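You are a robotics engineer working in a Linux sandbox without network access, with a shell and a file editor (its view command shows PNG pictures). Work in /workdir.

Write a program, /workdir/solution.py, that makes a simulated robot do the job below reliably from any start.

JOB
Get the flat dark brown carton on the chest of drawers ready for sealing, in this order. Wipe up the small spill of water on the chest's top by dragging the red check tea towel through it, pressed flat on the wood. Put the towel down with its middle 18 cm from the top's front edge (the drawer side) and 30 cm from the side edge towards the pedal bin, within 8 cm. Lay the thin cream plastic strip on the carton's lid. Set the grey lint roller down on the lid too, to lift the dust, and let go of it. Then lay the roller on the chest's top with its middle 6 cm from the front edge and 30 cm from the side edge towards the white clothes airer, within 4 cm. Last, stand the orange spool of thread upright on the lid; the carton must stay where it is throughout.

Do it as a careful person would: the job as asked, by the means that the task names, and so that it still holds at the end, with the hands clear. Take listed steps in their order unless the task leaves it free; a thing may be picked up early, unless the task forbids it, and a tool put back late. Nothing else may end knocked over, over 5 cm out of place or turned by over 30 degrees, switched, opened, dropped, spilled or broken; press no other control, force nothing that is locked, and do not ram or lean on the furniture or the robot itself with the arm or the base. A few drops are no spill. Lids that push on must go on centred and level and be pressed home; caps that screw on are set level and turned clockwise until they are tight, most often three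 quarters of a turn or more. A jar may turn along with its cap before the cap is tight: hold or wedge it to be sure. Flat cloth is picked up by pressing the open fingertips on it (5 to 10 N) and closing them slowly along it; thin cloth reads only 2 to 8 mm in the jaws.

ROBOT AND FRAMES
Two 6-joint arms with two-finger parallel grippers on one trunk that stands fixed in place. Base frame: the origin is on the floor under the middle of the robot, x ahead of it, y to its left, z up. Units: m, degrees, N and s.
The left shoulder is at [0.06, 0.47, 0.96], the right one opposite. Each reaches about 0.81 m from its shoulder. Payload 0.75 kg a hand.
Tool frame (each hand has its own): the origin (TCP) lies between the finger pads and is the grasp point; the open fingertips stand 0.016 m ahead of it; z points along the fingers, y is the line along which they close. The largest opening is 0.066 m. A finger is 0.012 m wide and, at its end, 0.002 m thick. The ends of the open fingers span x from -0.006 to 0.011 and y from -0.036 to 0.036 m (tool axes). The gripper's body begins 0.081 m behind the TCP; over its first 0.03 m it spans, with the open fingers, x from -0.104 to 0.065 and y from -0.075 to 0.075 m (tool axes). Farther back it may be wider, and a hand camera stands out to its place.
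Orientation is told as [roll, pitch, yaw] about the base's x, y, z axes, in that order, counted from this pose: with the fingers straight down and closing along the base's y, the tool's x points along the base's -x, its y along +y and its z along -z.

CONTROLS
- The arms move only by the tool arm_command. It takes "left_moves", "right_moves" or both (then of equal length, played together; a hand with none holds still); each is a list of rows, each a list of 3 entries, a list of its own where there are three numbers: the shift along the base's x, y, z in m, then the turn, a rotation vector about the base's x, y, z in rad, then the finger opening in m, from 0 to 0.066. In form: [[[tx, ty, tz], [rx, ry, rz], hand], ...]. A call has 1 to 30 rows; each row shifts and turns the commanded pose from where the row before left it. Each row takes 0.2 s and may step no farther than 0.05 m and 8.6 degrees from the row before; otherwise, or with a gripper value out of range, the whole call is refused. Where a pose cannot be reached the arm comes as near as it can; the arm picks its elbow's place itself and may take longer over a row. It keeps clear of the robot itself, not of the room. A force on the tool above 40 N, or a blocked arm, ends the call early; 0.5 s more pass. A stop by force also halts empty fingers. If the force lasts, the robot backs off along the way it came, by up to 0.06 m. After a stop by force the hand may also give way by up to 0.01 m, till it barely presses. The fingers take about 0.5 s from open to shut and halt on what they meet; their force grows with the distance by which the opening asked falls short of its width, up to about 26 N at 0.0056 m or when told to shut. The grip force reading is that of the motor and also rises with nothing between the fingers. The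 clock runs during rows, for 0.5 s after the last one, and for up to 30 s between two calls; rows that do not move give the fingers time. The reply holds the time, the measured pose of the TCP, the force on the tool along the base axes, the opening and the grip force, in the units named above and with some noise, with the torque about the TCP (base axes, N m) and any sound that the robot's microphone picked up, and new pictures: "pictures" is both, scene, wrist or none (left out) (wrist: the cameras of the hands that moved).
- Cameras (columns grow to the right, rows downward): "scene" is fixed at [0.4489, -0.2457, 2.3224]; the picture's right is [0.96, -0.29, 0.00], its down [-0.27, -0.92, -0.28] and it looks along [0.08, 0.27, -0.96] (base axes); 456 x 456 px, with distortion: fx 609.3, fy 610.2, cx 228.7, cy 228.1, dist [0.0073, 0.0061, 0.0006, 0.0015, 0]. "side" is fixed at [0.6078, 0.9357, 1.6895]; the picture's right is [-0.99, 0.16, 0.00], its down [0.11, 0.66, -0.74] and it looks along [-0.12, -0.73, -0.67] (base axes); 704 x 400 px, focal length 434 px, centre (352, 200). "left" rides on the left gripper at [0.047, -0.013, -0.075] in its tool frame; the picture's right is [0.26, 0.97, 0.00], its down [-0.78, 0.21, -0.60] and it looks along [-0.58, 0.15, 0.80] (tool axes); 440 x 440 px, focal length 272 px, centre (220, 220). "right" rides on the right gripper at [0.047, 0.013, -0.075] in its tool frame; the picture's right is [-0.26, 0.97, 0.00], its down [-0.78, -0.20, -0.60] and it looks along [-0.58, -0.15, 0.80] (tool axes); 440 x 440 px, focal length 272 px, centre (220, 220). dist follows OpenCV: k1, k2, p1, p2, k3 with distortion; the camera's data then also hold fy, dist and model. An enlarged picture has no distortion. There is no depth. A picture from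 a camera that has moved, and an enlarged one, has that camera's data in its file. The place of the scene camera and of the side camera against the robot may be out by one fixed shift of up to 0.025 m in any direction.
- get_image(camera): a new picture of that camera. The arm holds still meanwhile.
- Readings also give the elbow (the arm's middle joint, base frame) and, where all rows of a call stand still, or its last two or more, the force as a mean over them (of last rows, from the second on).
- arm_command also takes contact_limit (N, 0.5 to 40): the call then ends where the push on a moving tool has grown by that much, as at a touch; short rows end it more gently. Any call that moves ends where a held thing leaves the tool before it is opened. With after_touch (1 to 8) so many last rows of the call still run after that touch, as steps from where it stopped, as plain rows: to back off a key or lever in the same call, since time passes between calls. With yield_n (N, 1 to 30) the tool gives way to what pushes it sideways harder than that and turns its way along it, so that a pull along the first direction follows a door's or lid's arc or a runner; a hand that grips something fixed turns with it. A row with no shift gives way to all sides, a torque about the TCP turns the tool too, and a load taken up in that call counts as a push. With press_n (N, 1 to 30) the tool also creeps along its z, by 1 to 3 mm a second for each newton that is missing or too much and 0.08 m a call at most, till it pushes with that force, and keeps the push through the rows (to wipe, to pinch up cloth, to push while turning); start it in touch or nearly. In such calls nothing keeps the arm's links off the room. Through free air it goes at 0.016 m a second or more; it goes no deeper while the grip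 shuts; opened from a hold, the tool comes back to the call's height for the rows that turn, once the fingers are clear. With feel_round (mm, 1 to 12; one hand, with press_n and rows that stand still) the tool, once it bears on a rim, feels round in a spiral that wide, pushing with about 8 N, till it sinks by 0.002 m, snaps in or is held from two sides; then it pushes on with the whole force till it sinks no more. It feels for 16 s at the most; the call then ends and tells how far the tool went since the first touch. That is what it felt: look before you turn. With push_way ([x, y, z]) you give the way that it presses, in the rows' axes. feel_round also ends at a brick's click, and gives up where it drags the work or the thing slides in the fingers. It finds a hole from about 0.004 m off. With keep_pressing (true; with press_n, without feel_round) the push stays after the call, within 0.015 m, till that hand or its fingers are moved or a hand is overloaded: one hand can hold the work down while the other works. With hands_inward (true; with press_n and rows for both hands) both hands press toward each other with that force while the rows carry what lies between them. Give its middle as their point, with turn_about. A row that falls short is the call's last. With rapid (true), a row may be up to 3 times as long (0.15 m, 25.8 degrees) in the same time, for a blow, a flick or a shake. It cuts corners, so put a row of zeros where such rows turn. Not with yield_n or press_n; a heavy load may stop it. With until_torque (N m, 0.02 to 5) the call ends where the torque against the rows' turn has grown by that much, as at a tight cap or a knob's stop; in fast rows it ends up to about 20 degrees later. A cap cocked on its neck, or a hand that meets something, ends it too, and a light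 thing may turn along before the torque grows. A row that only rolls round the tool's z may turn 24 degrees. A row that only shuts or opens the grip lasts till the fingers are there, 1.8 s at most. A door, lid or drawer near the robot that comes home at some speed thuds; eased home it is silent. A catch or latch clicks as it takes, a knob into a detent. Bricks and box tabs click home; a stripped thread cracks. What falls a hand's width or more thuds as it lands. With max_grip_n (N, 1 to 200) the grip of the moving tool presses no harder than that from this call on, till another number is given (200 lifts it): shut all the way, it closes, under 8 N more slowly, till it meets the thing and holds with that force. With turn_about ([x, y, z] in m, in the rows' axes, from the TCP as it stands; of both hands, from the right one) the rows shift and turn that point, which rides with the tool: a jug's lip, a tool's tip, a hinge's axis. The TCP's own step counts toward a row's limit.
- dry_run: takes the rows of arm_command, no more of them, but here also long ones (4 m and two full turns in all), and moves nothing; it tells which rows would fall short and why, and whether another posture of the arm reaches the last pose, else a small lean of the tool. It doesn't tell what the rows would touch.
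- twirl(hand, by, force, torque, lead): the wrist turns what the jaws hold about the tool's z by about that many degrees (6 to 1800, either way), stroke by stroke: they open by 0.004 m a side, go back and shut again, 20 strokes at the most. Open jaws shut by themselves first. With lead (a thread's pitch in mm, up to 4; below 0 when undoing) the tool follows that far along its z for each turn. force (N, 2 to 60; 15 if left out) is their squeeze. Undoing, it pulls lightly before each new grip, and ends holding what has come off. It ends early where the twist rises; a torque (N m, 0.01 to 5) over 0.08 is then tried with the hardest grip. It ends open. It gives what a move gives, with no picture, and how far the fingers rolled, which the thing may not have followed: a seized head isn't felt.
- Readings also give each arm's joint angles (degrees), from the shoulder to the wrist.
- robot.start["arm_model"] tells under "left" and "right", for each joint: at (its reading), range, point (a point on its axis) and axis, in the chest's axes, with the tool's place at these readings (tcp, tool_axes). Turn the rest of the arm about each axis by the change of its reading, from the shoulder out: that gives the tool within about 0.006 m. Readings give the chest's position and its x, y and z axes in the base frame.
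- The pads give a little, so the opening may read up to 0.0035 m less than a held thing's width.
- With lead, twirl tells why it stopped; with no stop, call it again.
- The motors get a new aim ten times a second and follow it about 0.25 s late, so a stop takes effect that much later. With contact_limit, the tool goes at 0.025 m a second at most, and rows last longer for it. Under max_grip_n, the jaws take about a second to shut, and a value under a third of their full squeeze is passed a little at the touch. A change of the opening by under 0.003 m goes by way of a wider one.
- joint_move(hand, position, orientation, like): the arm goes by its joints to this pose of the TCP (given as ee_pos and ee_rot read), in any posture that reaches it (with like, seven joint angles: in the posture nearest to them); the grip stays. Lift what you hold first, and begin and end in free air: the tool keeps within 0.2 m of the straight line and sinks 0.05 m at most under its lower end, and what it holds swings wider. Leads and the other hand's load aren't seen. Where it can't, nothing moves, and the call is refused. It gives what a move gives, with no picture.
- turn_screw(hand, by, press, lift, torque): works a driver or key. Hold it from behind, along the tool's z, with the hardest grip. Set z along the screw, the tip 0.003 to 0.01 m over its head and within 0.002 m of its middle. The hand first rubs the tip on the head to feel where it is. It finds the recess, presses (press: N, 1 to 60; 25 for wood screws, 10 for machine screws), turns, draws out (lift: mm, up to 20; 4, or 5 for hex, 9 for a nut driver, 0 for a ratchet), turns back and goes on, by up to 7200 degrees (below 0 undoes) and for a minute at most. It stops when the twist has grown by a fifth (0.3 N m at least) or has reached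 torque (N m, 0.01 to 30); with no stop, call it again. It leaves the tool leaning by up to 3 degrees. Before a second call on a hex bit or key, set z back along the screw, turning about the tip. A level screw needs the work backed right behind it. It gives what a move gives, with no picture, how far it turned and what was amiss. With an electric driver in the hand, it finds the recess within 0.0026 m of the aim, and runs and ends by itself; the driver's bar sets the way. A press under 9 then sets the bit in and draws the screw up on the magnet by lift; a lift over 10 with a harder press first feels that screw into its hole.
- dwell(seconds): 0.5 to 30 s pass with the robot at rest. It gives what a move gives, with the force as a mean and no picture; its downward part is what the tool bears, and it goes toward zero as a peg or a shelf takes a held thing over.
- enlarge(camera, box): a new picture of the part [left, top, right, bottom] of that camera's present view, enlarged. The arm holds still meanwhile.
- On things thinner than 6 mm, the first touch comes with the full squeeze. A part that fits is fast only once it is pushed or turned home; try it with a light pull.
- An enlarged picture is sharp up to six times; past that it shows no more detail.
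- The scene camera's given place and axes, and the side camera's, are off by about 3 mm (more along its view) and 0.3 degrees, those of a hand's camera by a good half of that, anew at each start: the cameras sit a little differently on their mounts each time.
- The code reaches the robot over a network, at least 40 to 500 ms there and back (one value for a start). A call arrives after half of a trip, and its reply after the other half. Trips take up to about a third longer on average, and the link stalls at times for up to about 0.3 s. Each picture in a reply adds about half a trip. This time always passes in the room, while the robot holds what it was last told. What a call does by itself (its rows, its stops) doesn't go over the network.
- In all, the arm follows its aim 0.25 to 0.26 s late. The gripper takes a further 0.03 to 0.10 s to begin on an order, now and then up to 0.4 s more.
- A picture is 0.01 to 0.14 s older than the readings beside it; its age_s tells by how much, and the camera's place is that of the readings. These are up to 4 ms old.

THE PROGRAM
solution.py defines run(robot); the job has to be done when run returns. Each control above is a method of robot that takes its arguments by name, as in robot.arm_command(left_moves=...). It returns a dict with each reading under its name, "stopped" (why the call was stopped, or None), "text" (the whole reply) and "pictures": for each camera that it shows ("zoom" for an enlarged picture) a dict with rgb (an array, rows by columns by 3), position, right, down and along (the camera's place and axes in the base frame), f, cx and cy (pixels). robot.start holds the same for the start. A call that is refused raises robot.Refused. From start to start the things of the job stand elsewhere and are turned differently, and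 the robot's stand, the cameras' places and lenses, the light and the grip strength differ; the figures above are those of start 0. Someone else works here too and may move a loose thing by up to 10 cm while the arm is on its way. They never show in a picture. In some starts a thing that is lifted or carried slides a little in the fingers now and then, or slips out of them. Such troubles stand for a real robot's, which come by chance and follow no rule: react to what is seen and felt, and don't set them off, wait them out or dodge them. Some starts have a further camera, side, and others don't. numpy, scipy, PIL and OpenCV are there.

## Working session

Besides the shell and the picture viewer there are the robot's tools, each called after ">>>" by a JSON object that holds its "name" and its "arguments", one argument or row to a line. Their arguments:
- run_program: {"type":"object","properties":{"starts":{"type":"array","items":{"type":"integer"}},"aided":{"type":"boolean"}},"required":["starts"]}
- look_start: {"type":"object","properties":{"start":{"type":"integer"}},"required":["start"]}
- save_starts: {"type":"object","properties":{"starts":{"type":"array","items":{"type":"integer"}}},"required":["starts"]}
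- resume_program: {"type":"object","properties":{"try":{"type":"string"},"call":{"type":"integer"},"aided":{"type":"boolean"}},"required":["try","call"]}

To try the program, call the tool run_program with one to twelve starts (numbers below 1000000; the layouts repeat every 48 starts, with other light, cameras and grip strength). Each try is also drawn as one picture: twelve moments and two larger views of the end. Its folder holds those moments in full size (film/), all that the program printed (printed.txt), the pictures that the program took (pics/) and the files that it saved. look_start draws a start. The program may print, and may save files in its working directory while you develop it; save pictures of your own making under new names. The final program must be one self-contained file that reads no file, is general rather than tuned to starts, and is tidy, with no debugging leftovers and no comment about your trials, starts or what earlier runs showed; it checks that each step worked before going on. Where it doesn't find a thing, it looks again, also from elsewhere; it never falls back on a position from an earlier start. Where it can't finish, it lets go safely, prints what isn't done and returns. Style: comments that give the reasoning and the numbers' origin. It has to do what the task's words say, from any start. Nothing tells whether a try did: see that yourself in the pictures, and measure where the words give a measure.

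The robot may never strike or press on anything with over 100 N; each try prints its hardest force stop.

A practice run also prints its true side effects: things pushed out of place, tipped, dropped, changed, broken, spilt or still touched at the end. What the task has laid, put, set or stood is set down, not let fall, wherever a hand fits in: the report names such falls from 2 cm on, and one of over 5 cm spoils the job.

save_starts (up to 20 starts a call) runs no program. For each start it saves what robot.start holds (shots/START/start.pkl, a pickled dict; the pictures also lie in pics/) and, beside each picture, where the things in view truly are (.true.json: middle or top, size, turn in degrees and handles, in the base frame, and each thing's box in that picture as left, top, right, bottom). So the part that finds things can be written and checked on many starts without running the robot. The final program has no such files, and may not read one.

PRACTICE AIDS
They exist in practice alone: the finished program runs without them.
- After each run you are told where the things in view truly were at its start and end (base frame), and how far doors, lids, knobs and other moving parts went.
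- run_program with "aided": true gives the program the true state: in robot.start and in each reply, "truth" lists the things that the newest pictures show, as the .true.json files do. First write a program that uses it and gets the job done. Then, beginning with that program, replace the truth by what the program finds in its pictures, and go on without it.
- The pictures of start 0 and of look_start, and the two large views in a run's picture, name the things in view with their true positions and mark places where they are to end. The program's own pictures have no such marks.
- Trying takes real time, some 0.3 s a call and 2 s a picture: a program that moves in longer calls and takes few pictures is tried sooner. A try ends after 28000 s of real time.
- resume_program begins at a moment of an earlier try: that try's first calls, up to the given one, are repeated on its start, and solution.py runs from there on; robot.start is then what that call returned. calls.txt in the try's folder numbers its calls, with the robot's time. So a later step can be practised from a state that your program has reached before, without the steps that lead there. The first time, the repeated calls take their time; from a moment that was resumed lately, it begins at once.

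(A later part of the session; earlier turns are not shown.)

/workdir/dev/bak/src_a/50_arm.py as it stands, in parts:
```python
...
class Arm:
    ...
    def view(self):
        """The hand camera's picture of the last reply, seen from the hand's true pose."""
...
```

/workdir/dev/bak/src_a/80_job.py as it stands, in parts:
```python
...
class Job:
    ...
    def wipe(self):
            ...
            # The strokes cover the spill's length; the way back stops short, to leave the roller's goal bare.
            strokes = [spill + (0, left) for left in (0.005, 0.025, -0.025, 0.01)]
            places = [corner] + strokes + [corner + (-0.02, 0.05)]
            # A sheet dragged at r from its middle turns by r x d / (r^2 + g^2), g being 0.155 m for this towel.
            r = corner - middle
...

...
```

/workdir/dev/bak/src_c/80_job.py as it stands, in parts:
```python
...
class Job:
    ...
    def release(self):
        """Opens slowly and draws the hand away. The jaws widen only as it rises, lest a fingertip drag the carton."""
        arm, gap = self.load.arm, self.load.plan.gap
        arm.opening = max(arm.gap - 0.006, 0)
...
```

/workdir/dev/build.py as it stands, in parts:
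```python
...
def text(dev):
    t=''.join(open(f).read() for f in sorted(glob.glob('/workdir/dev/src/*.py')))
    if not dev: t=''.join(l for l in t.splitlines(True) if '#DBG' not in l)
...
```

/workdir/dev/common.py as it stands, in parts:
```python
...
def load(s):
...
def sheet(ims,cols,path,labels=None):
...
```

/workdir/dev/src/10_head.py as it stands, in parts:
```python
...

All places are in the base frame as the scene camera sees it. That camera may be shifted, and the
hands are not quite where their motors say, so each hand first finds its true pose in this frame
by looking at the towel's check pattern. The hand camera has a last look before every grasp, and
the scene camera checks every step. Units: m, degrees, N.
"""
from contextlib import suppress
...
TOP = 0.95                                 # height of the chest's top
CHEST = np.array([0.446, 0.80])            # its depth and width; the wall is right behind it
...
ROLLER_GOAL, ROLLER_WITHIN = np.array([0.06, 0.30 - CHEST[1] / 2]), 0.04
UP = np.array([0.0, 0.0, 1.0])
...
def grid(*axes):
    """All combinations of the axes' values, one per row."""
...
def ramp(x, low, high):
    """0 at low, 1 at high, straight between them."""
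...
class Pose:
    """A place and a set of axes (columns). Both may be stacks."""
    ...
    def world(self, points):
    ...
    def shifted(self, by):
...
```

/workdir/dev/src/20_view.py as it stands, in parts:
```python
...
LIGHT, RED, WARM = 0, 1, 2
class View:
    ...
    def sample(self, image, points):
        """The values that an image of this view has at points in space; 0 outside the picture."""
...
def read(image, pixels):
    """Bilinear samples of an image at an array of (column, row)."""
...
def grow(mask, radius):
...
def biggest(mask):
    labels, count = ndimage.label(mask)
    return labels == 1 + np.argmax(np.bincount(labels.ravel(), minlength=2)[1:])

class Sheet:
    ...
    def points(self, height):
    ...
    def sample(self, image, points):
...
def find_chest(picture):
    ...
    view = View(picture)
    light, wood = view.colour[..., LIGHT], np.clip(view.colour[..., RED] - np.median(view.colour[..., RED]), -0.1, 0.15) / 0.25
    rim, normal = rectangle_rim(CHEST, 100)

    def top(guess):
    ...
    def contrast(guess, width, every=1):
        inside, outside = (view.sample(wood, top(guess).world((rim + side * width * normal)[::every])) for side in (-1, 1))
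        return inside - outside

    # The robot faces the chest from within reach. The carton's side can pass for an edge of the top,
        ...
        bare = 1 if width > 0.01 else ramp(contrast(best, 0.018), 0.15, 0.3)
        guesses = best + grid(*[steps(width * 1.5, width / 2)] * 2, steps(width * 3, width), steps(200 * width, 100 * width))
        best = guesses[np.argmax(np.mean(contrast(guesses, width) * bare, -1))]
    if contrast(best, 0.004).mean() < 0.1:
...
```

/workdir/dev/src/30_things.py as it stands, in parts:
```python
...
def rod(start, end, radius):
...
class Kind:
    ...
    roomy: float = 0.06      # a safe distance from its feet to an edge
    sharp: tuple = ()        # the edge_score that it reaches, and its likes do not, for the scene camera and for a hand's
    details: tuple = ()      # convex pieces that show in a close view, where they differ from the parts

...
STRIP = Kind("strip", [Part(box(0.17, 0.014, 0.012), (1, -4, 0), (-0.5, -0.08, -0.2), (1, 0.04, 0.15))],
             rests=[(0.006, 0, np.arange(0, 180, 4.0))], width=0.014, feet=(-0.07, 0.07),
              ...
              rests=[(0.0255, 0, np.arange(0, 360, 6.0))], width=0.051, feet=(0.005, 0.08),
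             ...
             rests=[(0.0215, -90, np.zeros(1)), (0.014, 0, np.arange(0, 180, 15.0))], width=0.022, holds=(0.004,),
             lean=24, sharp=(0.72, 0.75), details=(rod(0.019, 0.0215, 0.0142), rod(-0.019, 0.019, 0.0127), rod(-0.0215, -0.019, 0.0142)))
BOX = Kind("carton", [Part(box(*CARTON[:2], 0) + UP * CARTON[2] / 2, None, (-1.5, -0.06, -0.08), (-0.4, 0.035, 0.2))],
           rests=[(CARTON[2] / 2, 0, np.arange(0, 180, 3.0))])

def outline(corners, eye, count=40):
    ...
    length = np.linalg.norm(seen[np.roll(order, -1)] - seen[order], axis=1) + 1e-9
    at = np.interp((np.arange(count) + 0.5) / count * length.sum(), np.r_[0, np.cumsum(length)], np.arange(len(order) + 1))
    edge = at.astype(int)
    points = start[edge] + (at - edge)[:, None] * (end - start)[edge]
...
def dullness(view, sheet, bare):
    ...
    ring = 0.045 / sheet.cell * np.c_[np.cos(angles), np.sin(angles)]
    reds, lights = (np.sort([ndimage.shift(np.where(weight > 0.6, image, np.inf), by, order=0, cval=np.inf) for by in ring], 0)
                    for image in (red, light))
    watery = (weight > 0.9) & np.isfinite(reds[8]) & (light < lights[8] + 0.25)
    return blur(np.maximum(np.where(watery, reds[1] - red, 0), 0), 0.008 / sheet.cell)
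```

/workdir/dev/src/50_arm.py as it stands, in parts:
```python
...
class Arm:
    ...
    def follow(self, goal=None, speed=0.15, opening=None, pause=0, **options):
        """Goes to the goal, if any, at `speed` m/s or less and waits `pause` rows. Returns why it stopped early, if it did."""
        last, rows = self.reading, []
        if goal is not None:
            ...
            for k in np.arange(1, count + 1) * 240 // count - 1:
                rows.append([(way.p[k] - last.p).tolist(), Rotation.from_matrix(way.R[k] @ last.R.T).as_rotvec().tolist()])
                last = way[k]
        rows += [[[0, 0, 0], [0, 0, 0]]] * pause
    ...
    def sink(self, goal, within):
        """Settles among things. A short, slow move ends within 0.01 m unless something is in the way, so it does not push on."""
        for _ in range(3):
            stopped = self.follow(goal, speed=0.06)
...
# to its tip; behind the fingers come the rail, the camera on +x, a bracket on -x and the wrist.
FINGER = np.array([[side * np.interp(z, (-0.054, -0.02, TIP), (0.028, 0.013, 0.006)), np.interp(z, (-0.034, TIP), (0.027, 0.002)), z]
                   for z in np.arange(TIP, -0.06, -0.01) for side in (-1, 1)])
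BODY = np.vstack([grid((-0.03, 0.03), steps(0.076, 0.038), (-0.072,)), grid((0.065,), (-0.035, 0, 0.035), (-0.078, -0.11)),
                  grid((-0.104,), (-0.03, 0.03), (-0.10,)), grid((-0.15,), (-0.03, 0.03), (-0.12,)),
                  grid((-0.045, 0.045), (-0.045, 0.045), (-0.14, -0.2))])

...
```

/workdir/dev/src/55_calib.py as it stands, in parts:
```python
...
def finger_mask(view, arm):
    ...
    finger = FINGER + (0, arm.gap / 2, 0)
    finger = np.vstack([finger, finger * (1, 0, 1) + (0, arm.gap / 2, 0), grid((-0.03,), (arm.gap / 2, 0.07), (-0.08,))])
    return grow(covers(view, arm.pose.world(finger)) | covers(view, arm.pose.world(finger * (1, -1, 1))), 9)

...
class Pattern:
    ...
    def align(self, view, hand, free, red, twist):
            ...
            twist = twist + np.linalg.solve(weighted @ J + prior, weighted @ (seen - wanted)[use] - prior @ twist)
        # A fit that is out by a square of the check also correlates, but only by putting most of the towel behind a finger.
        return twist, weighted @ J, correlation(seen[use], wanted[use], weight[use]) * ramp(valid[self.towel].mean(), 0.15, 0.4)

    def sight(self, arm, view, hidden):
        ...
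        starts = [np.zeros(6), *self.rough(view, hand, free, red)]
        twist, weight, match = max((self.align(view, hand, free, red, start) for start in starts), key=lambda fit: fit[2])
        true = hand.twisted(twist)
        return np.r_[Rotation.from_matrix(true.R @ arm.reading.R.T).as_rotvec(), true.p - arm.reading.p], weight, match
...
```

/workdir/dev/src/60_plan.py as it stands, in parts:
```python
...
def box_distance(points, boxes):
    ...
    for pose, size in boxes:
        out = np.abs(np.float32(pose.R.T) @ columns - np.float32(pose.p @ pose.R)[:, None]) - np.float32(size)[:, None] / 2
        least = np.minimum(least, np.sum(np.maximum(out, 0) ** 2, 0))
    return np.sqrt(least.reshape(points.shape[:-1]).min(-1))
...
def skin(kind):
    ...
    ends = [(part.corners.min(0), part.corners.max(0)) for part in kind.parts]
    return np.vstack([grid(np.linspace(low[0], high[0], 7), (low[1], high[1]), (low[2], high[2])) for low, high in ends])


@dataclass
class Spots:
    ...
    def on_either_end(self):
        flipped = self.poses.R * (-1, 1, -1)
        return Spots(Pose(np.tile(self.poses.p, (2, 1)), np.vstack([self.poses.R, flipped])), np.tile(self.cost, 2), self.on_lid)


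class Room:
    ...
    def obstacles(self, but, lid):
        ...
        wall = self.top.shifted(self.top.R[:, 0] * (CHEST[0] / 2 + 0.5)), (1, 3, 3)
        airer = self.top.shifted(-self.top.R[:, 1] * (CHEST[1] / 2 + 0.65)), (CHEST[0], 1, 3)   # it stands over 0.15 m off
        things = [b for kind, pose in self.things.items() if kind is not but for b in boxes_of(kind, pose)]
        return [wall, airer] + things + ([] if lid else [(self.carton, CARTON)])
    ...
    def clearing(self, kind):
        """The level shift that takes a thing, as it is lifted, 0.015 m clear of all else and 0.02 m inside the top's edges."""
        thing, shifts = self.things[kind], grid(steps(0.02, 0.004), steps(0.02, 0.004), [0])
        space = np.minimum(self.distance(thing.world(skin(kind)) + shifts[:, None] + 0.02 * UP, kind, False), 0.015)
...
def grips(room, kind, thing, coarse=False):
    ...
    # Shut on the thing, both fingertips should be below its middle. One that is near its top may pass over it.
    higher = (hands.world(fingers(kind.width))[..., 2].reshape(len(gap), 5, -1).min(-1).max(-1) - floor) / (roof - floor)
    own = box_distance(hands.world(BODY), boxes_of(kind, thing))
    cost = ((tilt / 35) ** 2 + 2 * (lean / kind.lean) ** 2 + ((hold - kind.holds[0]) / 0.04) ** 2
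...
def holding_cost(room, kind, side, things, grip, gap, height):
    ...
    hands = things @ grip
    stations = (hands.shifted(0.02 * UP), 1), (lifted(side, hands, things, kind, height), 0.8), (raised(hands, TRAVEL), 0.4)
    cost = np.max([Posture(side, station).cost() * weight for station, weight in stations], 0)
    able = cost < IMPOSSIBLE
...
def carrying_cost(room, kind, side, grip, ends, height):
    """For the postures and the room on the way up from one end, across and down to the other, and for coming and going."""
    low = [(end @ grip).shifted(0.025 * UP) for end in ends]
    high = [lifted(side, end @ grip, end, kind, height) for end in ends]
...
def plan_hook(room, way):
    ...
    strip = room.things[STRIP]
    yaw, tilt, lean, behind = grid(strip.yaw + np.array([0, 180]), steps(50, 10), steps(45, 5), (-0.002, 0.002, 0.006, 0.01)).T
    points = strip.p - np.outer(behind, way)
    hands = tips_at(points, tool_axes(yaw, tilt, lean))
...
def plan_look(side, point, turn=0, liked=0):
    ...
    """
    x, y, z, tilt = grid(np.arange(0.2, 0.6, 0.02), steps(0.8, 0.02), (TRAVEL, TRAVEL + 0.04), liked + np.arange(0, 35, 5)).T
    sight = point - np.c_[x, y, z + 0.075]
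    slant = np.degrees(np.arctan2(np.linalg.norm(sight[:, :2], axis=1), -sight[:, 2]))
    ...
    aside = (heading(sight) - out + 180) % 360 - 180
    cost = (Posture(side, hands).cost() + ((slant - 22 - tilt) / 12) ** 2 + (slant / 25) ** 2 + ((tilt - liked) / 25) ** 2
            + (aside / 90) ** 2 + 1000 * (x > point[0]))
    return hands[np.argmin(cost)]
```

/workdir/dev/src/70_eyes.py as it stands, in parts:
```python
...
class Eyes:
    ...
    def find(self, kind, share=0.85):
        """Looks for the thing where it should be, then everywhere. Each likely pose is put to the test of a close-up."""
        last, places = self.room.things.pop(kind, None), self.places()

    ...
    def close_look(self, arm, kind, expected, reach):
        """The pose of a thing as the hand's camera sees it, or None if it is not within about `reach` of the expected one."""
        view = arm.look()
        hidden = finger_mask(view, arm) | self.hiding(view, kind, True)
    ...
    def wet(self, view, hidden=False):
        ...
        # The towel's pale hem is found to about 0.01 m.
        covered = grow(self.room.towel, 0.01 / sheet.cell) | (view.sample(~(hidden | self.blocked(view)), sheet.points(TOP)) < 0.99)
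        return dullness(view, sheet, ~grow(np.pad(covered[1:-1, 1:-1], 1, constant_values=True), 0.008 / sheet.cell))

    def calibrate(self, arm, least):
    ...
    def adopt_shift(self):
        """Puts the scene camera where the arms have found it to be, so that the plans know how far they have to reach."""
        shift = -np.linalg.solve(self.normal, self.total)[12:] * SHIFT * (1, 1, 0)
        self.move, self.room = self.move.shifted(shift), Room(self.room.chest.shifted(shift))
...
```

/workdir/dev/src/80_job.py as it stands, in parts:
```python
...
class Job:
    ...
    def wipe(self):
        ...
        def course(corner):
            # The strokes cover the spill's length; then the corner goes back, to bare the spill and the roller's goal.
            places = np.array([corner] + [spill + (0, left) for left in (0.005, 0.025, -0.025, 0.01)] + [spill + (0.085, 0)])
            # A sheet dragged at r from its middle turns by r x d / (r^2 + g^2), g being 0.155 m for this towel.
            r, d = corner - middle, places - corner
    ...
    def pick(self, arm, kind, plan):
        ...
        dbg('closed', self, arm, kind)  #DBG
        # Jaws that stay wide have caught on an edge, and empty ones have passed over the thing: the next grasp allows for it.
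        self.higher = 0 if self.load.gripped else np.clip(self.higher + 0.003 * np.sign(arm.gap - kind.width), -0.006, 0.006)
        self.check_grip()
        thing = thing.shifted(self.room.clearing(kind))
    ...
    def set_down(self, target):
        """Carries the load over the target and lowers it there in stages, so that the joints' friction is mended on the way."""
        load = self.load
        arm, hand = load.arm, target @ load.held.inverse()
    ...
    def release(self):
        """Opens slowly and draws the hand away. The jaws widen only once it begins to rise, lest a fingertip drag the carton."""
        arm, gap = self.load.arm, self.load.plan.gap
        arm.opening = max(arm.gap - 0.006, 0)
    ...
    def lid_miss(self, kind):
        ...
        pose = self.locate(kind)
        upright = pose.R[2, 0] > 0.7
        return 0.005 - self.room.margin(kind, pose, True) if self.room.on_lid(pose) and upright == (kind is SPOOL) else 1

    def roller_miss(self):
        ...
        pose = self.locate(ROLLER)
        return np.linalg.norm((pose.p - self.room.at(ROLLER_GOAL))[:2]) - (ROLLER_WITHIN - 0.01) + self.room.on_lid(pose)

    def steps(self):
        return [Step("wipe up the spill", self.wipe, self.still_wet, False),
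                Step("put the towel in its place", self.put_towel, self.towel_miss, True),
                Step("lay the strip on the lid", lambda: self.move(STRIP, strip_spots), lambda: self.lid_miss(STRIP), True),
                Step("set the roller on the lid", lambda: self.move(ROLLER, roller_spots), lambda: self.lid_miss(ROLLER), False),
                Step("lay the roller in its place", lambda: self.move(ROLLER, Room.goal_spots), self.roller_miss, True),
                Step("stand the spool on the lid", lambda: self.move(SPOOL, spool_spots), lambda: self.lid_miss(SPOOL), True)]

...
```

```bash
cd /workdir/dev; cat > tidy1.py <<'EOF'
import glob
src={f:open(f).read() for f in sorted(glob.glob('src/*.py'))}
def rep(a,b):
    hits=[f for f in src if a in src[f]]
    assert len(hits)==1 and src[hits[0]].count(a)==1,(a,hits)
    src[hits[0]]=src[hits[0]].replace(a,b)

rep('''All places are in the base frame as the scene camera sees it. That camera may be shifted, and the
hands are not quite where their motors say, so each hand first finds its true pose in this frame
by looking at the towel's check pattern. The hand camera has a last look before every grasp, and
the scene camera checks every step. Units: m, degrees, N.
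''','''The scene camera may be shifted, and the hands are not quite where their motors say. So each hand
first looks at the towel's check pattern, which brings both arms and all cameras into one frame.
The hand's camera has a last look before every grasp, and the scene camera checks every step; a
step that did not work is tried again from a new look at the room. Units: m, degrees, N.
''')
rep('''    labels, count = ndimage.label(mask)
''','''    labels = ndimage.label(mask)[0]
''')
rep('''    light, wood = view.colour[..., LIGHT], np.clip(view.colour[..., RED] - np.median(view.colour[..., RED]), -0.1, 0.15) / 0.25
''','''    light, red = view.colour[..., LIGHT], view.colour[..., RED]
    wood = np.clip(red - np.median(red), -0.1, 0.15) / 0.25
''')
rep('''        inside, outside = (view.sample(wood, top(guess).world((rim + side * width * normal)[::every])) for side in (-1, 1))
''','''        inside, outside = (view.sample(wood, top(guess).world((rim + side * width * normal)[::every]))
                           for side in (-1, 1))
''')
rep('''        guesses = best + grid(*[steps(width * 1.5, width / 2)] * 2, steps(width * 3, width), steps(200 * width, 100 * width))
''','''        level = steps(width * 1.5, width / 2)
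        guesses = best + grid(level, level, steps(width * 3, width), steps(200 * width, 100 * width))
''')
rep('''    sharp: tuple = ()        # the edge_score that it reaches, and its likes do not, for the scene camera and for a hand's
''','''    sharp: tuple = ()        # the edge_score that it reaches and its likes do not: (scene camera, hand's camera)
''')
rep('''             lean=24, sharp=(0.72, 0.75), details=(rod(0.019, 0.0215, 0.0142), rod(-0.019, 0.019, 0.0127), rod(-0.0215, -0.019, 0.0142)))
''','''             lean=24, sharp=(0.72, 0.75),
             details=(rod(0.019, 0.0215, 0.0142), rod(-0.019, 0.019, 0.0127), rod(-0.0215, -0.019, 0.0142)))
''')
rep('''    at = np.interp((np.arange(count) + 0.5) / count * length.sum(), np.r_[0, np.cumsum(length)], np.arange(len(order) + 1))
''','''    along = (np.arange(count) + 0.5) / count * length.sum()
    at = np.interp(along, np.r_[0, np.cumsum(length)], np.arange(len(order) + 1))
''')
rep('''    reds, lights = (np.sort([ndimage.shift(np.where(weight > 0.6, image, np.inf), by, order=0, cval=np.inf) for by in ring], 0)
                    for image in (red, light))
''','''    known = (np.where(weight > 0.6, image, np.inf) for image in (red, light))
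    reds, lights = (np.sort([ndimage.shift(image, by, order=0, cval=np.inf) for by in ring], 0) for image in known)
''')
rep('''        """Goes to the goal, if any, at `speed` m/s or less and waits `pause` rows. Returns why it stopped early, if it did."""
''','''        """Goes to the goal, if any, at up to `speed` m/s and waits `pause` rows. Returns why it stopped, if it did."""
''')
rep('''                rows.append([(way.p[k] - last.p).tolist(), Rotation.from_matrix(way.R[k] @ last.R.T).as_rotvec().tolist()])
''','''                rotation = Rotation.from_matrix(way.R[k] @ last.R.T).as_rotvec()
                rows.append([(way.p[k] - last.p).tolist(), rotation.tolist()])
''')
rep('''        """Settles among things. A short, slow move ends within 0.01 m unless something is in the way, so it does not push on."""
''','''        """Settles among things without pushing on: a short, slow move ends within 0.01 m unless it is blocked."""
''')
rep('''FINGER = np.array([[side * np.interp(z, (-0.054, -0.02, TIP), (0.028, 0.013, 0.006)), np.interp(z, (-0.034, TIP), (0.027, 0.002)), z]
''','''FINGER = np.array([[side * np.interp(z, (-0.054, -0.02, TIP), (0.028, 0.013, 0.006)),
                    np.interp(z, (-0.034, TIP), (0.027, 0.002)), z]
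''')
rep('''BODY = np.vstack([grid((-0.03, 0.03), steps(0.076, 0.038), (-0.072,)), grid((0.065,), (-0.035, 0, 0.035), (-0.078, -0.11)),
''','''BODY = np.vstack([grid((-0.03, 0.03), steps(0.076, 0.038), (-0.072,)),
                  grid((0.065,), (-0.035, 0, 0.035), (-0.078, -0.11)),
''')
rep('''    finger = np.vstack([finger, finger * (1, 0, 1) + (0, arm.gap / 2, 0), grid((-0.03,), (arm.gap / 2, 0.07), (-0.08,))])
''','''    pad, root = finger * (1, 0, 1) + (0, arm.gap / 2, 0), grid((-0.03,), (arm.gap / 2, 0.07), (-0.08,))
    finger = np.vstack([finger, pad, root])
''')
rep('''        # A fit that is out by a square of the check also correlates, but only by putting most of the towel behind a finger.
        return twist, weighted @ J, correlation(seen[use], wanted[use], weight[use]) * ramp(valid[self.towel].mean(), 0.15, 0.4)
''','''        # A fit that is out by a square of the check also correlates, but it puts most of the towel behind a finger.
        in_sight = ramp(valid[self.towel].mean(), 0.15, 0.4)
        return twist, weighted @ J, correlation(seen[use], wanted[use], weight[use]) * in_sight
''')
rep('''        twist, weight, match = max((self.align(view, hand, free, red, start) for start in starts), key=lambda fit: fit[2])
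''','''        fits = [self.align(view, hand, free, red, start) for start in starts]
        twist, weight, match = max(fits, key=lambda fit: fit[2])
''')
rep('''        out = np.abs(np.float32(pose.R.T) @ columns - np.float32(pose.p @ pose.R)[:, None]) - np.float32(size)[:, None] / 2
''','''        local = np.float32(pose.R.T) @ columns - np.float32(pose.p @ pose.R)[:, None]
        out = np.abs(local) - np.float32(size)[:, None] / 2
''')
rep('''    return np.vstack([grid(np.linspace(low[0], high[0], 7), (low[1], high[1]), (low[2], high[2])) for low, high in ends])
''','''    return np.vstack([grid(np.linspace(low[0], high[0], 7), (low[1], high[1]), (low[2], high[2]))
                      for low, high in ends])
''')
rep('''        flipped = self.poses.R * (-1, 1, -1)
        return Spots(Pose(np.tile(self.poses.p, (2, 1)), np.vstack([self.poses.R, flipped])), np.tile(self.cost, 2), self.on_lid)
''','''        axes = np.vstack([self.poses.R, self.poses.R * (-1, 1, -1)])
        return Spots(Pose(np.tile(self.poses.p, (2, 1)), axes), np.tile(self.cost, 2), self.on_lid)
''')
rep('''        airer = self.top.shifted(-self.top.R[:, 1] * (CHEST[1] / 2 + 0.65)), (CHEST[0], 1, 3)   # it stands over 0.15 m off
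''','''        # The airer stands over 0.15 m from the chest's side.
        airer = self.top.shifted(-self.top.R[:, 1] * (CHEST[1] / 2 + 0.65)), (CHEST[0], 1, 3)
''')
rep('''        """The level shift that takes a thing, as it is lifted, 0.015 m clear of all else and 0.02 m inside the top's edges."""
''','''        """The level shift that takes a thing, as it is lifted, 0.015 m clear of all else and 0.02 m from the edges."""
''')
rep('''    higher = (hands.world(fingers(kind.width))[..., 2].reshape(len(gap), 5, -1).min(-1).max(-1) - floor) / (roof - floor)
''','''    shut = hands.world(fingers(kind.width))[..., 2].reshape(len(gap), 5, -1)
    higher = (shut.min(-1).max(-1) - floor) / (roof - floor)
''')
rep('''    stations = (hands.shifted(0.02 * UP), 1), (lifted(side, hands, things, kind, height), 0.8), (raised(hands, TRAVEL), 0.4)
''','''    stations = [(hands.shifted(0.02 * UP), 1), (lifted(side, hands, things, kind, height), 0.8),
                (raised(hands, TRAVEL), 0.4)]
''')
rep('''    """For the postures and the room on the way up from one end, across and down to the other, and for coming and going."""
''','''    """For the postures and the room on the way up, across and down between two ends, and for coming and going."""
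''')
rep('''    yaw, tilt, lean, behind = grid(strip.yaw + np.array([0, 180]), steps(50, 10), steps(45, 5), (-0.002, 0.002, 0.006, 0.01)).T
''','''    yaws = strip.yaw + np.array([0, 180])
    yaw, tilt, lean, behind = grid(yaws, steps(50, 10), steps(45, 5), (-0.002, 0.002, 0.006, 0.01)).T
''')
rep('''    x, y, z, tilt = grid(np.arange(0.2, 0.6, 0.02), steps(0.8, 0.02), (TRAVEL, TRAVEL + 0.04), liked + np.arange(0, 35, 5)).T
''','''    tilts = liked + np.arange(0, 35, 5)
    x, y, z, tilt = grid(np.arange(0.2, 0.6, 0.02), steps(0.8, 0.02), (TRAVEL, TRAVEL + 0.04), tilts).T
''')
rep('''    cost = (Posture(side, hands).cost() + ((slant - 22 - tilt) / 12) ** 2 + (slant / 25) ** 2 + ((tilt - liked) / 25) ** 2
            + (aside / 90) ** 2 + 1000 * (x > point[0]))
''','''    cost = (Posture(side, hands).cost() + ((slant - 22 - tilt) / 12) ** 2 + (slant / 25) ** 2
            + ((tilt - liked) / 25) ** 2 + (aside / 90) ** 2 + 1000 * (x > point[0]))
''')
rep('''        """Looks for the thing where it should be, then everywhere. Each likely pose is put to the test of a close-up."""
''','''        """Looks for the thing where it should be, then everywhere. A close-up tests each likely pose."""
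''')
rep('''        """The pose of a thing as the hand's camera sees it, or None if it is not within about `reach` of the expected one."""
''','''        """The thing's pose as the hand's camera sees it; None if it is not within about `reach` of the expected one."""
''')
rep('''        covered = grow(self.room.towel, 0.01 / sheet.cell) | (view.sample(~(hidden | self.blocked(view)), sheet.points(TOP)) < 0.99)
''','''        covered = grow(self.room.towel, 0.01 / sheet.cell)
        covered |= view.sample(~(hidden | self.blocked(view)), sheet.points(TOP)) < 0.99
''')
rep('''        """Puts the scene camera where the arms have found it to be, so that the plans know how far they have to reach."""
''','''        """Puts the scene camera where the arms have found it to be, so that the plans know their true reach."""
''')
rep('''            places = np.array([corner] + [spill + (0, left) for left in (0.005, 0.025, -0.025, 0.01)] + [spill + (0.085, 0)])
''','''            strokes = [spill + (0, left) for left in (0.005, 0.025, -0.025, 0.01)]
            places = np.array([corner, *strokes, spill + (0.085, 0)])
''')
rep('''        # Jaws that stay wide have caught on an edge, and empty ones have passed over the thing: the next grasp allows for it.
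        self.higher = 0 if self.load.gripped else np.clip(self.higher + 0.003 * np.sign(arm.gap - kind.width), -0.006, 0.006)
''','''        # Jaws that stay wide have caught on an edge, and empty ones have passed over the thing.
        # The next grasp allows for it.
        higher = self.higher + 0.003 * np.sign(arm.gap - kind.width)
        self.higher = 0 if self.load.gripped else np.clip(higher, -0.006, 0.006)
''')
rep('''        """Carries the load over the target and lowers it there in stages, so that the joints' friction is mended on the way."""
''','''        """Carries the load over the target and lowers it in stages, each of which mends the joints' friction."""
''')
rep('''        """Opens slowly and draws the hand away. The jaws widen only once it begins to rise, lest a fingertip drag the carton."""
''','''        """Opens slowly and draws the hand away. The jaws widen only as it rises, lest a fingertip drag the carton."""
''')
rep('''        upright = pose.R[2, 0] > 0.7
        return 0.005 - self.room.margin(kind, pose, True) if self.room.on_lid(pose) and upright == (kind is SPOOL) else 1
''','''        rests = self.room.on_lid(pose) and (pose.R[2, 0] > 0.7) == (kind is SPOOL)
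        return 0.005 - self.room.margin(kind, pose, True) if rests else 1
''')
rep('''        return np.linalg.norm((pose.p - self.room.at(ROLLER_GOAL))[:2]) - (ROLLER_WITHIN - 0.01) + self.room.on_lid(pose)
''','''        off = np.linalg.norm((pose.p - self.room.at(ROLLER_GOAL))[:2])
        return off - (ROLLER_WITHIN - 0.01) + self.room.on_lid(pose)
''')
rep('''    def steps(self):
''','''    def lid_step(self, name, kind, spots, lasts):
        return Step(name, lambda: self.move(kind, spots), lambda: self.lid_miss(kind), lasts)

    def steps(self):
''')
rep('''Step("lay the strip on the lid", lambda: self.move(STRIP, strip_spots), lambda: self.lid_miss(STRIP), True),''','''self.lid_step("lay the strip on the lid", STRIP, strip_spots, True),''')
rep('''Step("set the roller on the lid", lambda: self.move(ROLLER, roller_spots), lambda: self.lid_miss(ROLLER), False),''','''self.lid_step("set the roller on the lid", ROLLER, roller_spots, False),''')
rep('''Step("stand the spool on the lid", lambda: self.move(SPOOL, spool_spots), lambda: self.lid_miss(SPOOL), True)]''','''self.lid_step("stand the spool on the lid", SPOOL, spool_spots, True)]''')
for f,t in src.items(): open(f,'w').write(t)
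EOF
python tidy1.py; awk 'length>120 {print FILENAME":"FNR": "$0}' src/*; grep -n DBG src/* | wc -l; grep -n -B3 -A1 '^# ------' src/* | head -80; cat fake.py
```

```text
22
src/10_head.py-17-from scipy.spatial.distance import cdist
src/10_head.py-18-from scipy.spatial.transform import Rotation
src/10_head.py-19-
src/10_head.py:20:# ------------------------------------------------------------------ the things and the job
src/10_head.py-21-# Sizes are those of the things themselves, measured on rectified pictures.
--
src/20_view.py-1-
src/20_view.py:2:# ------------------------------------------------------------------ pictures
src/20_view.py-3-LIGHT, RED, WARM = 0, 1, 2
--
src/30_things.py-1-
src/30_things.py:2:# ------------------------------------------------------------------ finding the things
src/30_things.py-3-def box(length, width, height):
--
src/50_arm.py-1-
src/50_arm.py:2:# ------------------------------------------------------------------ the arms
src/50_arm.py-3-# From the robot's description and its arm model.
--
src/55_calib.py-1-
src/55_calib.py:2:# ------------------------------------------------------------------ where a hand truly is
src/55_calib.py-3-def finger_mask(view, arm):
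--
src/60_plan.py-1-
src/60_plan.py:2:# ------------------------------------------------------------------ planning
src/60_plan.py-3-HOVER = 0.09             # the last look is taken from here: the open fingers are then still above the lid
--
src/70_eyes.py-1-
src/70_eyes.py:2:# ------------------------------------------------------------------ looking
src/70_eyes.py-3-# Each arm's errors are its six joints' zeros and the shift of the frame, which both arms share.
--
src/80_job.py-1-
src/80_job.py:2:# ------------------------------------------------------------------ the job
src/80_job.py-3-TRIES = 7        # for each step, relays and second looks included
"""Stand-in robot for smoke tests: ideal arms, frozen scene; each step is entered once."""
from common import *; import sys,importlib.util,os
from scipy.spatial.transform import Rotation as Rot
os.makedirs('/tmp/fk',exist_ok=True); os.chdir('/tmp/fk'); open('log.txt','w')
sp=importlib.util.spec_from_file_location('solution','/workdir/solution.py'); S=importlib.util.module_from_spec(sp); sys.modules['solution']=S; sp.loader.exec_module(S)
class Fake:
    class Refused(Exception): pass
    def __init__(s,n):
        s.start,T=load(n); s.start['truth']=list(T.values()); s.st=dict(s.start); s.sc=s.start['pictures']['scene']; s.P={}; s.cam={}; s.w=0.026
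        for h in('left','right'):
            s.P[h]=S.Pose(np.array(s.st[h+'_ee_pos']),Rot.from_euler('xyz',s.st[h+'_ee_rot'],degrees=True).as_matrix()@S.DOWN); s.cam[h]=s.P[h].inverse()@S.View(s.start['pictures'][h]).camera
    def render(s,pos,R,f,cx,cy,n,z):
        u,v=np.meshgrid(np.arange(n)+.5,np.arange(n)+.5); d=np.dstack([(u-cx)/f,(v-cy)/f,0*u+1])@R.T
        W=pos+d*((z-pos[2])/np.minimum(d[...,2],-0.01))[...,None]; q=proj(s.sc,W).astype(np.float32)-.5
        return dict(rgb=cv2.remap(s.sc['rgb'],q[...,0],q[...,1],cv2.INTER_CUBIC),position=pos,right=R[:,0],down=R[:,1],along=R[:,2],f=f,cx=cx,cy=cy)
    def get_image(s,camera):
        if camera=='scene': return {'pictures':{camera:s.sc}}
        c=s.P[camera]@s.cam[camera]; return {'pictures':{camera:s.render(c.p,c.R,272,220,220,440,0.955)}}
    def enlarge(s,camera,box):
        c=S.View(s.sc).camera; k=456/(box[2]-box[0]); return {'pictures':{'zoom':s.render(c.p,c.R,s.sc['f']*k,(s.sc['cx']-box[0])*k,(s.sc['cy']-box[1])*k,456,0.95)}}
    def arm_command(s,pictures='none',**kw):
        pics={}
        for h in s.P:
            if h+'_moves' not in kw: continue
            assert 1<=len(kw[h+'_moves'])<=30
            for t,r,g in kw[h+'_moves']:
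                assert np.linalg.norm(t)<=0.05 and np.linalg.norm(r)<=np.radians(8.6) and 0<=g<=0.066,(t,r,g)
                s.P[h]=s.P[h].twisted(np.r_[r,t]); s.st['clock']+=0.2
            s.st['clock']+=0.7
            s.st.update({h+'_ee_pos':s.P[h].p,h+'_ee_rot':Rot.from_matrix(s.P[h].R@S.DOWN).as_euler('xyz',True),h+'_finger_gap':max(g,s.w)})
            c=s.P[h]@s.cam[h]
            if pictures!='none': pics[h]=s.render(c.p,c.R,272,220,220,440,0.96)
        if pictures=='both': pics['scene']=s.sc
        return dict(s.st,pictures=pics,stopped=None)
f=Fake(int(sys.argv[1])); job=S.Job(S.Rec(f)); S.TRIES=9
for k in (S.STRIP,S.ROLLER,S.SPOOL): k.sharp=(0.05,0.05)
import tracemalloc,resource,time
PK={}
def wrap(o,n):
    f=getattr(o,n)
    def g(*a,**k):
        base=tracemalloc.get_traced_memory()[0]; tracemalloc.reset_peak(); t=time.time(); r=f(*a,**k); e=PK.setdefault(n,[0,0,0]); e[0]=max(e[0],(tracemalloc.get_traced_memory()[1]-base)>>20); e[1]=round(e[1]+time.time()-t,1); e[2]+=1; return r
    setattr(o,n,g)
if len(sys.argv)>2:
    tracemalloc.start()
    for n in('find_chest','search','plan_move','with_sequel','plan_drag','plan_look','find_towel','dullness'): wrap(S,n)
    wrap(S.Pattern,'rough'); wrap(S.Pattern,'align'); wrap(S.Eyes,'close_look'); wrap(S.Eyes,'confirm')
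job.prepare()
for step,w in zip(job.steps(),(0.002,0.002,0.014,0.05,0.05,0.02)):
    f.w=w
    try: job.work(step)
    except S.GiveUp as e: print(step.name,e)
print(PK,resource.getrusage(0).ru_maxrss>>10)
```

```bash
cd /workdir/dev; python - <<'EOF'
import glob
fs=sorted(glob.glob('src/*.py'))
for i,f in enumerate(fs):
    t=open(f).read().strip('\n')+'\n'
    open(f,'w').write(('\n\n' if i else '')+t)
EOF
python build.py dev && time python fake.py 223 | tail -20; tail -5 /tmp/fk/log.txt; python build.py final; cd ..; python -c "import ast;ast.parse(open('solution.py').read())"; wc -l solution.py; awk 'length>120' solution.py | wc -l; grep -n -i -E 'dbg|truth|open\(|pickle|start [0-9]|trial|earlier run' solution.py; python - <<'EOF'
import ast,difflib
a=ast.unparse(ast.parse(open('/workdir/dev/bak/final_h.py').read())).splitlines()
b=ast.unparse(ast.parse(open('/workdir/solution.py').read())).splitlines()
d=[l for l in difflib.unified_diff(a,b,lineterm='',n=0) if l[0] in '+-' and '"""' not in l]
print(len(d))
for l in d: print(l[:170])
EOF
```

```text
Looking again: the roller is not where it was.
Looking again: the spool is not where it was.
{} 239
171 192.6   find roller 0.00/0.91 err[0 0 -1] -1deg tilt0
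172 192.6   find spool 0.00/0.34 err[-3 -4 -7] tilt0
173 192.6   find strip 0.00/0.85 err[1 3 0] -1deg tilt0
173 192.6 survey towel [279 101] true [282 102 1]y t carton err[-0 5 0] -0deg tilt0 [250 -260 37]y-180.0 t0 | strip [31 -258 6]y77.0 t0 | roller [32 203 26]y-81.0 t0 | spool [40 -370 21]y90.0 t0 real28
173 192.6 again stand the spool on the lid
1753 solution.py
0
75
--- 
+++ 
-All places are in the base frame as the scene camera sees it. That camera may be shifted, and the
-hands are not quite where their motors say, so each hand first finds its true pose in this frame
-by looking at the towel's check pattern. The hand camera has a last look before every grasp, and
-the scene camera checks every step. Units: m, degrees, N.
+The scene camera may be shifted, and the hands are not quite where their motors say. So each hand
+first looks at the towel's check pattern, which brings both arms and all cameras into one frame.
+The hand's camera has a last look before every grasp, and the scene camera checks every step; a
+step that did not work is tried again from a new look at the room. Units: m, degrees, N.
-    labels, count = ndimage.label(mask)
+    labels = ndimage.label(mask)[0]
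-    light, wood = (view.colour[..., LIGHT], np.clip(view.colour[..., RED] - np.median(view.colour[..., RED]), -0.1, 0.15) / 0.25)
+    light, red = (view.colour[..., LIGHT], view.colour[..., RED])
+    wood = np.clip(red - np.median(red), -0.1, 0.15) / 0.25
-        guesses = best + grid(*[steps(width * 1.5, width / 2)] * 2, steps(width * 3, width), steps(200 * width, 100 * width))
+        level = steps(width * 1.5, width / 2)
+        guesses = best + grid(level, level, steps(width * 3, width), steps(200 * width, 100 * width))
-    at = np.interp((np.arange(count) + 0.5) / count * length.sum(), np.r_[0, np.cumsum(length)], np.arange(len(order) + 1))
+    along = (np.arange(count) + 0.5) / count * length.sum()
+    at = np.interp(along, np.r_[0, np.cumsum(length)], np.arange(len(order) + 1))
-    reds, lights = (np.sort([ndimage.shift(np.where(weight > 0.6, image, np.inf), by, order=0, cval=np.inf) for by in ring], 0) for image in (red, light))
+    known = (np.where(weight > 0.6, image, np.inf) for image in (red, light))
+    reds, lights = (np.sort([ndimage.shift(image, by, order=0, cval=np.inf) for by in ring], 0) for image in known)
-                rows.append([(way.p[k] - last.p).tolist(), Rotation.from_matrix(way.R[k] @ last.R.T).as_rotvec().tolist()])
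+                rotation = Rotation.from_matrix(way.R[k] @ last.R.T).as_rotvec()
+                rows.append([(way.p[k] - last.p).tolist(), rotation.tolist()])
-    finger = np.vstack([finger, finger * (1, 0, 1) + (0, arm.gap / 2, 0), grid((-0.03,), (arm.gap / 2, 0.07), (-0.08,))])
+    pad, root = (finger * (1, 0, 1) + (0, arm.gap / 2, 0), grid((-0.03,), (arm.gap / 2, 0.07), (-0.08,)))
+    finger = np.vstack([finger, pad, root])
-        return (twist, weighted @ J, correlation(seen[use], wanted[use], weight[use]) * ramp(valid[self.towel].mean(), 0.15, 0.4))
+        in_sight = ramp(valid[self.towel].mean(), 0.15, 0.4)
+        return (twist, weighted @ J, correlation(seen[use], wanted[use], weight[use]) * in_sight)
-        twist, weight, match = max((self.align(view, hand, free, red, start) for start in starts), key=lambda fit: fit[2])
+        fits = [self.align(view, hand, free, red, start) for start in starts]
+        twist, weight, match = max(fits, key=lambda fit: fit[2])
-        out = np.abs(np.float32(pose.R.T) @ columns - np.float32(pose.p @ pose.R)[:, None]) - np.float32(size)[:, None] / 2
+        local = np.float32(pose.R.T) @ columns - np.float32(pose.p @ pose.R)[:, None]
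+        out = np.abs(local) - np.float32(size)[:, None] / 2
-        flipped = self.poses.R * (-1, 1, -1)
-        return Spots(Pose(np.tile(self.poses.p, (2, 1)), np.vstack([self.poses.R, flipped])), np.tile(self.cost, 2), self.on_lid)
+        axes = np.vstack([self.poses.R, self.poses.R * (-1, 1, -1)])
+        return Spots(Pose(np.tile(self.poses.p, (2, 1)), axes), np.tile(self.cost, 2), self.on_lid)
-    higher = (hands.world(fingers(kind.width))[..., 2].reshape(len(gap), 5, -1).min(-1).max(-1) - floor) / (roof - floor)
+    shut = hands.world(fingers(kind.width))[..., 2].reshape(len(gap), 5, -1)
+    higher = (shut.min(-1).max(-1) - floor) / (roof - floor)
-    stations = ((hands.shifted(0.02 * UP), 1), (lifted(side, hands, things, kind, height), 0.8), (raised(hands, TRAVEL), 0.4))
+    stations = [(hands.shifted(0.02 * UP), 1), (lifted(side, hands, things, kind, height), 0.8), (raised(hands, TRAVEL), 0.4)]
-    yaw, tilt, lean, behind = grid(strip.yaw + np.array([0, 180]), steps(50, 10), steps(45, 5), (-0.002, 0.002, 0.006, 0.01)).T
+    yaws = strip.yaw + np.array([0, 180])
+    yaw, tilt, lean, behind = grid(yaws, steps(50, 10), steps(45, 5), (-0.002, 0.002, 0.006, 0.01)).T
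-    x, y, z, tilt = grid(np.arange(0.2, 0.6, 0.02), steps(0.8, 0.02), (TRAVEL, TRAVEL + 0.04), liked + np.arange(0, 35, 5)).T
+    tilts = liked + np.arange(0, 35, 5)
+    x, y, z, tilt = grid(np.arange(0.2, 0.6, 0.02), steps(0.8, 0.02), (TRAVEL, TRAVEL + 0.04), tilts).T
-        covered = grow(self.room.towel, 0.01 / sheet.cell) | (view.sample(~(hidden | self.blocked(view)), sheet.points(TOP)) < 0.99)
+        covered = grow(self.room.towel, 0.01 / sheet.cell)
+        covered |= view.sample(~(hidden | self.blocked(view)), sheet.points(TOP)) < 0.99
-            places = np.array([corner] + [spill + (0, left) for left in (0.005, 0.025, -0.025, 0.01)] + [spill + (0.085, 0)])
+            strokes = [spill + (0, left) for left in (0.005, 0.025, -0.025, 0.01)]
+            places = np.array([corner, *strokes, spill + (0.085, 0)])
-        self.higher = 0 if self.load.gripped else np.clip(self.higher + 0.003 * np.sign(arm.gap - kind.width), -0.006, 0.006)
+        higher = self.higher + 0.003 * np.sign(arm.gap - kind.width)
+        self.higher = 0 if self.load.gripped else np.clip(higher, -0.006, 0.006)
-        upright = pose.R[2, 0] > 0.7
-        return 0.005 - self.room.margin(kind, pose, True) if self.room.on_lid(pose) and upright == (kind is SPOOL) else 1
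+        rests = self.room.on_lid(pose) and (pose.R[2, 0] > 0.7) == (kind is SPOOL)
+        return 0.005 - self.room.margin(kind, pose, True) if rests else 1
-        return np.linalg.norm((pose.p - self.room.at(ROLLER_GOAL))[:2]) - (ROLLER_WITHIN - 0.01) + self.room.on_lid(pose)
+        off = np.linalg.norm((pose.p - self.room.at(ROLLER_GOAL))[:2])
+        return off - (ROLLER_WITHIN - 0.01) + self.room.on_lid(pose)
+
+    def lid_step(self, name, kind, spots, lasts):
+        return Step(name, lambda: self.move(kind, spots), lambda: self.lid_miss(kind), lasts)
-        return [Step('wipe up the spill', self.wipe, self.still_wet, False), Step('put the towel in its place', self.put_towel, self.towel_miss, True), Step('lay the str
+        return [Step('wipe up the spill', self.wipe, self.still_wet, False), Step('put the towel in its place', self.put_towel, self.towel_miss, True), self.lid_step('la
real	0m28.169s
user	0m30.844s
sys	0m0.464s
```

>>> {"name": "run_program", "arguments": {
  "starts": [340,351,362,369],
  "aided": false
}}

```text
start 340: the program ran to its end; ended at 231 s after 170 calls; force stops 0; side effects: none; picture: runs/036_start340/film.png
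truly, at the start (base frame, m): red check tea towel middle [0.582, 0.252, 0.951]; chest of drawers top top [0.523, 0.15, 0.95], turned -90.0 degrees; plastic strip middle [0.318, -0.063, 0.956], turned -99.0 degrees; brown carton middle [0.55, -0.11, 0.987], turned 180.0 degrees; lint roller middle [0.342, 0.403, 0.976], turned -84.0 degrees; thread spool middle [0.316, -0.214, 0.971], turned 131.0 degrees; top chest drawer middle [0.456, 0.15, 0.81], slid to 0.0 (shut 0.0, open 0.343)
truly, at the end (base frame, m): red check tea towel middle [0.521, 0.265, 0.953]; chest of drawers top top [0.523, 0.15, 0.95], turned -90.0 degrees; plastic strip middle [0.618, -0.107, 1.031], turned -45.0 degrees; brown carton middle [0.55, -0.11, 0.987], turned -180.0 degrees; lint roller middle [0.358, 0.062, 0.976], turned -21.0 degrees; thread spool middle [0.463, -0.141, 1.046], turned 161.0 degrees
truly, parts that move: top chest drawer slides from 0 (shut) to 343 (open) mm: 0 at the start, 0 to 0 on the way, 0 at the end; second chest drawer slides from 0 (shut) to 343 (open) mm: 0 at the start, 0 to 0 on the way, 0 at the end
All done.

start 351: the program ran to its end; ended at 217 s after 168 calls; force stops 0; side effects: none; picture: runs/036_start351/film.png
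truly, at the start (base frame, m): red check tea towel middle [0.632, 0.302, 0.951]; chest of drawers top top [0.573, 0.2, 0.95], turned -90.0 degrees; plastic strip middle [0.373, 0.01, 0.956], turned 72.0 degrees; brown carton middle [0.6, -0.06, 0.987], turned 180.0 degrees; lint roller middle [0.387, 0.498, 0.976], turned 89.0 degrees; thread spool middle [0.366, -0.151, 0.971], turned -127.0 degrees; top chest drawer middle [0.506, 0.2, 0.81], slid to 0.0 (shut 0.0, open 0.343)
truly, at the end (base frame, m): red check tea towel middle [0.582, 0.32, 0.952]; chest of drawers top top [0.573, 0.2, 0.95], turned -90.0 degrees; plastic strip middle [0.508, -0.095, 1.031], turned 149.0 degrees; brown carton middle [0.6, -0.06, 0.987], turned -180.0 degrees; lint roller middle [0.412, 0.096, 0.976], turned 2.0 degrees; thread spool middle [0.495, -0.038, 1.046], turned -96.0 degrees
truly, parts that move: top chest drawer slides from 0 (shut) to 343 (open) mm: 0 at the start, 0 to 0 on the way, 0 at the end; second chest drawer slides from 0 (shut) to 343 (open) mm: 0 at the start, 0 to 0 on the way, 0 at the end
All done.

start 362: the program ran to its end; ended at 277 s after 228 calls; force stops 0; side effects: none; picture: runs/036_start362/film.png
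truly, at the start (base frame, m): red check tea towel middle [0.632, 0.202, 0.951]; chest of drawers top top [0.573, 0.1, 0.95], turned -90.0 degrees; plastic strip middle [0.363, -0.099, 0.956], turned 92.0 degrees; brown carton middle [0.6, -0.16, 0.987], turned 180.0 degrees; lint roller middle [0.4, 0.35, 0.976], turned 90.0 degrees; thread spool middle [0.451, -0.289, 0.971], turned -98.0 degrees; top chest drawer middle [0.506, 0.1, 0.81], slid to 0.0 (shut 0.0, open 0.343)
truly, at the end (base frame, m): red check tea towel middle [0.59, 0.213, 0.951]; chest of drawers top top [0.573, 0.1, 0.95], turned -90.0 degrees; plastic strip middle [0.609, -0.18, 1.031], turned 45.0 degrees; brown carton middle [0.6, -0.16, 0.987], turned -180.0 degrees; lint roller middle [0.394, 0.001, 0.976], turned 70.0 degrees; thread spool middle [0.477, -0.187, 1.046], turned -158.0 degrees
truly, parts that move: top chest drawer slides from 0 (shut) to 343 (open) mm: 0 at the start, 0 to 0 on the way, 0 at the end; second chest drawer slides from 0 (shut) to 343 (open) mm: 0 at the start, 0 to 0 on the way, 0 at the end
All done.

start 369: the program ran to its end; ended at 413 s after 244 calls; force stops 0; side effects: none; picture: runs/036_start369/film.png
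truly, at the start (base frame, m): red check tea towel middle [0.632, 0.202, 0.951]; chest of drawers top top [0.573, 0.1, 0.95], turned -90.0 degrees; plastic strip middle [0.379, -0.135, 0.956], turned 87.0 degrees; brown carton middle [0.602, -0.185, 0.987], turned -177.0 degrees; lint roller middle [0.395, 0.419, 0.976], turned 105.0 degrees; thread spool middle [0.385, -0.276, 0.971], turned 159.0 degrees; top chest drawer middle [0.506, 0.1, 0.81], slid to 0.0 (shut 0.0, open 0.343)
truly, at the end (base frame, m): red check tea towel middle [0.56, 0.199, 0.954]; chest of drawers top top [0.573, 0.1, 0.95], turned -90.0 degrees; plastic strip middle [0.585, -0.198, 1.031], turned 48.0 degrees; brown carton middle [0.602, -0.185, 0.987], turned -177.0 degrees; lint roller middle [0.397, -0.01, 0.976], turned 71.0 degrees; thread spool middle [0.498, -0.2, 1.046], turned 177.0 degrees
truly, parts that move: top chest drawer slides from 0 (shut) to 343 (open) mm: 0 at the start, 0 to 0 on the way, 0 at the end; second chest drawer slides from 0 (shut) to 343 (open) mm: 0 at the start, 0 to 0 on the way, 0 at the end
Looking again: the roller is not in the hand.
All done.
```

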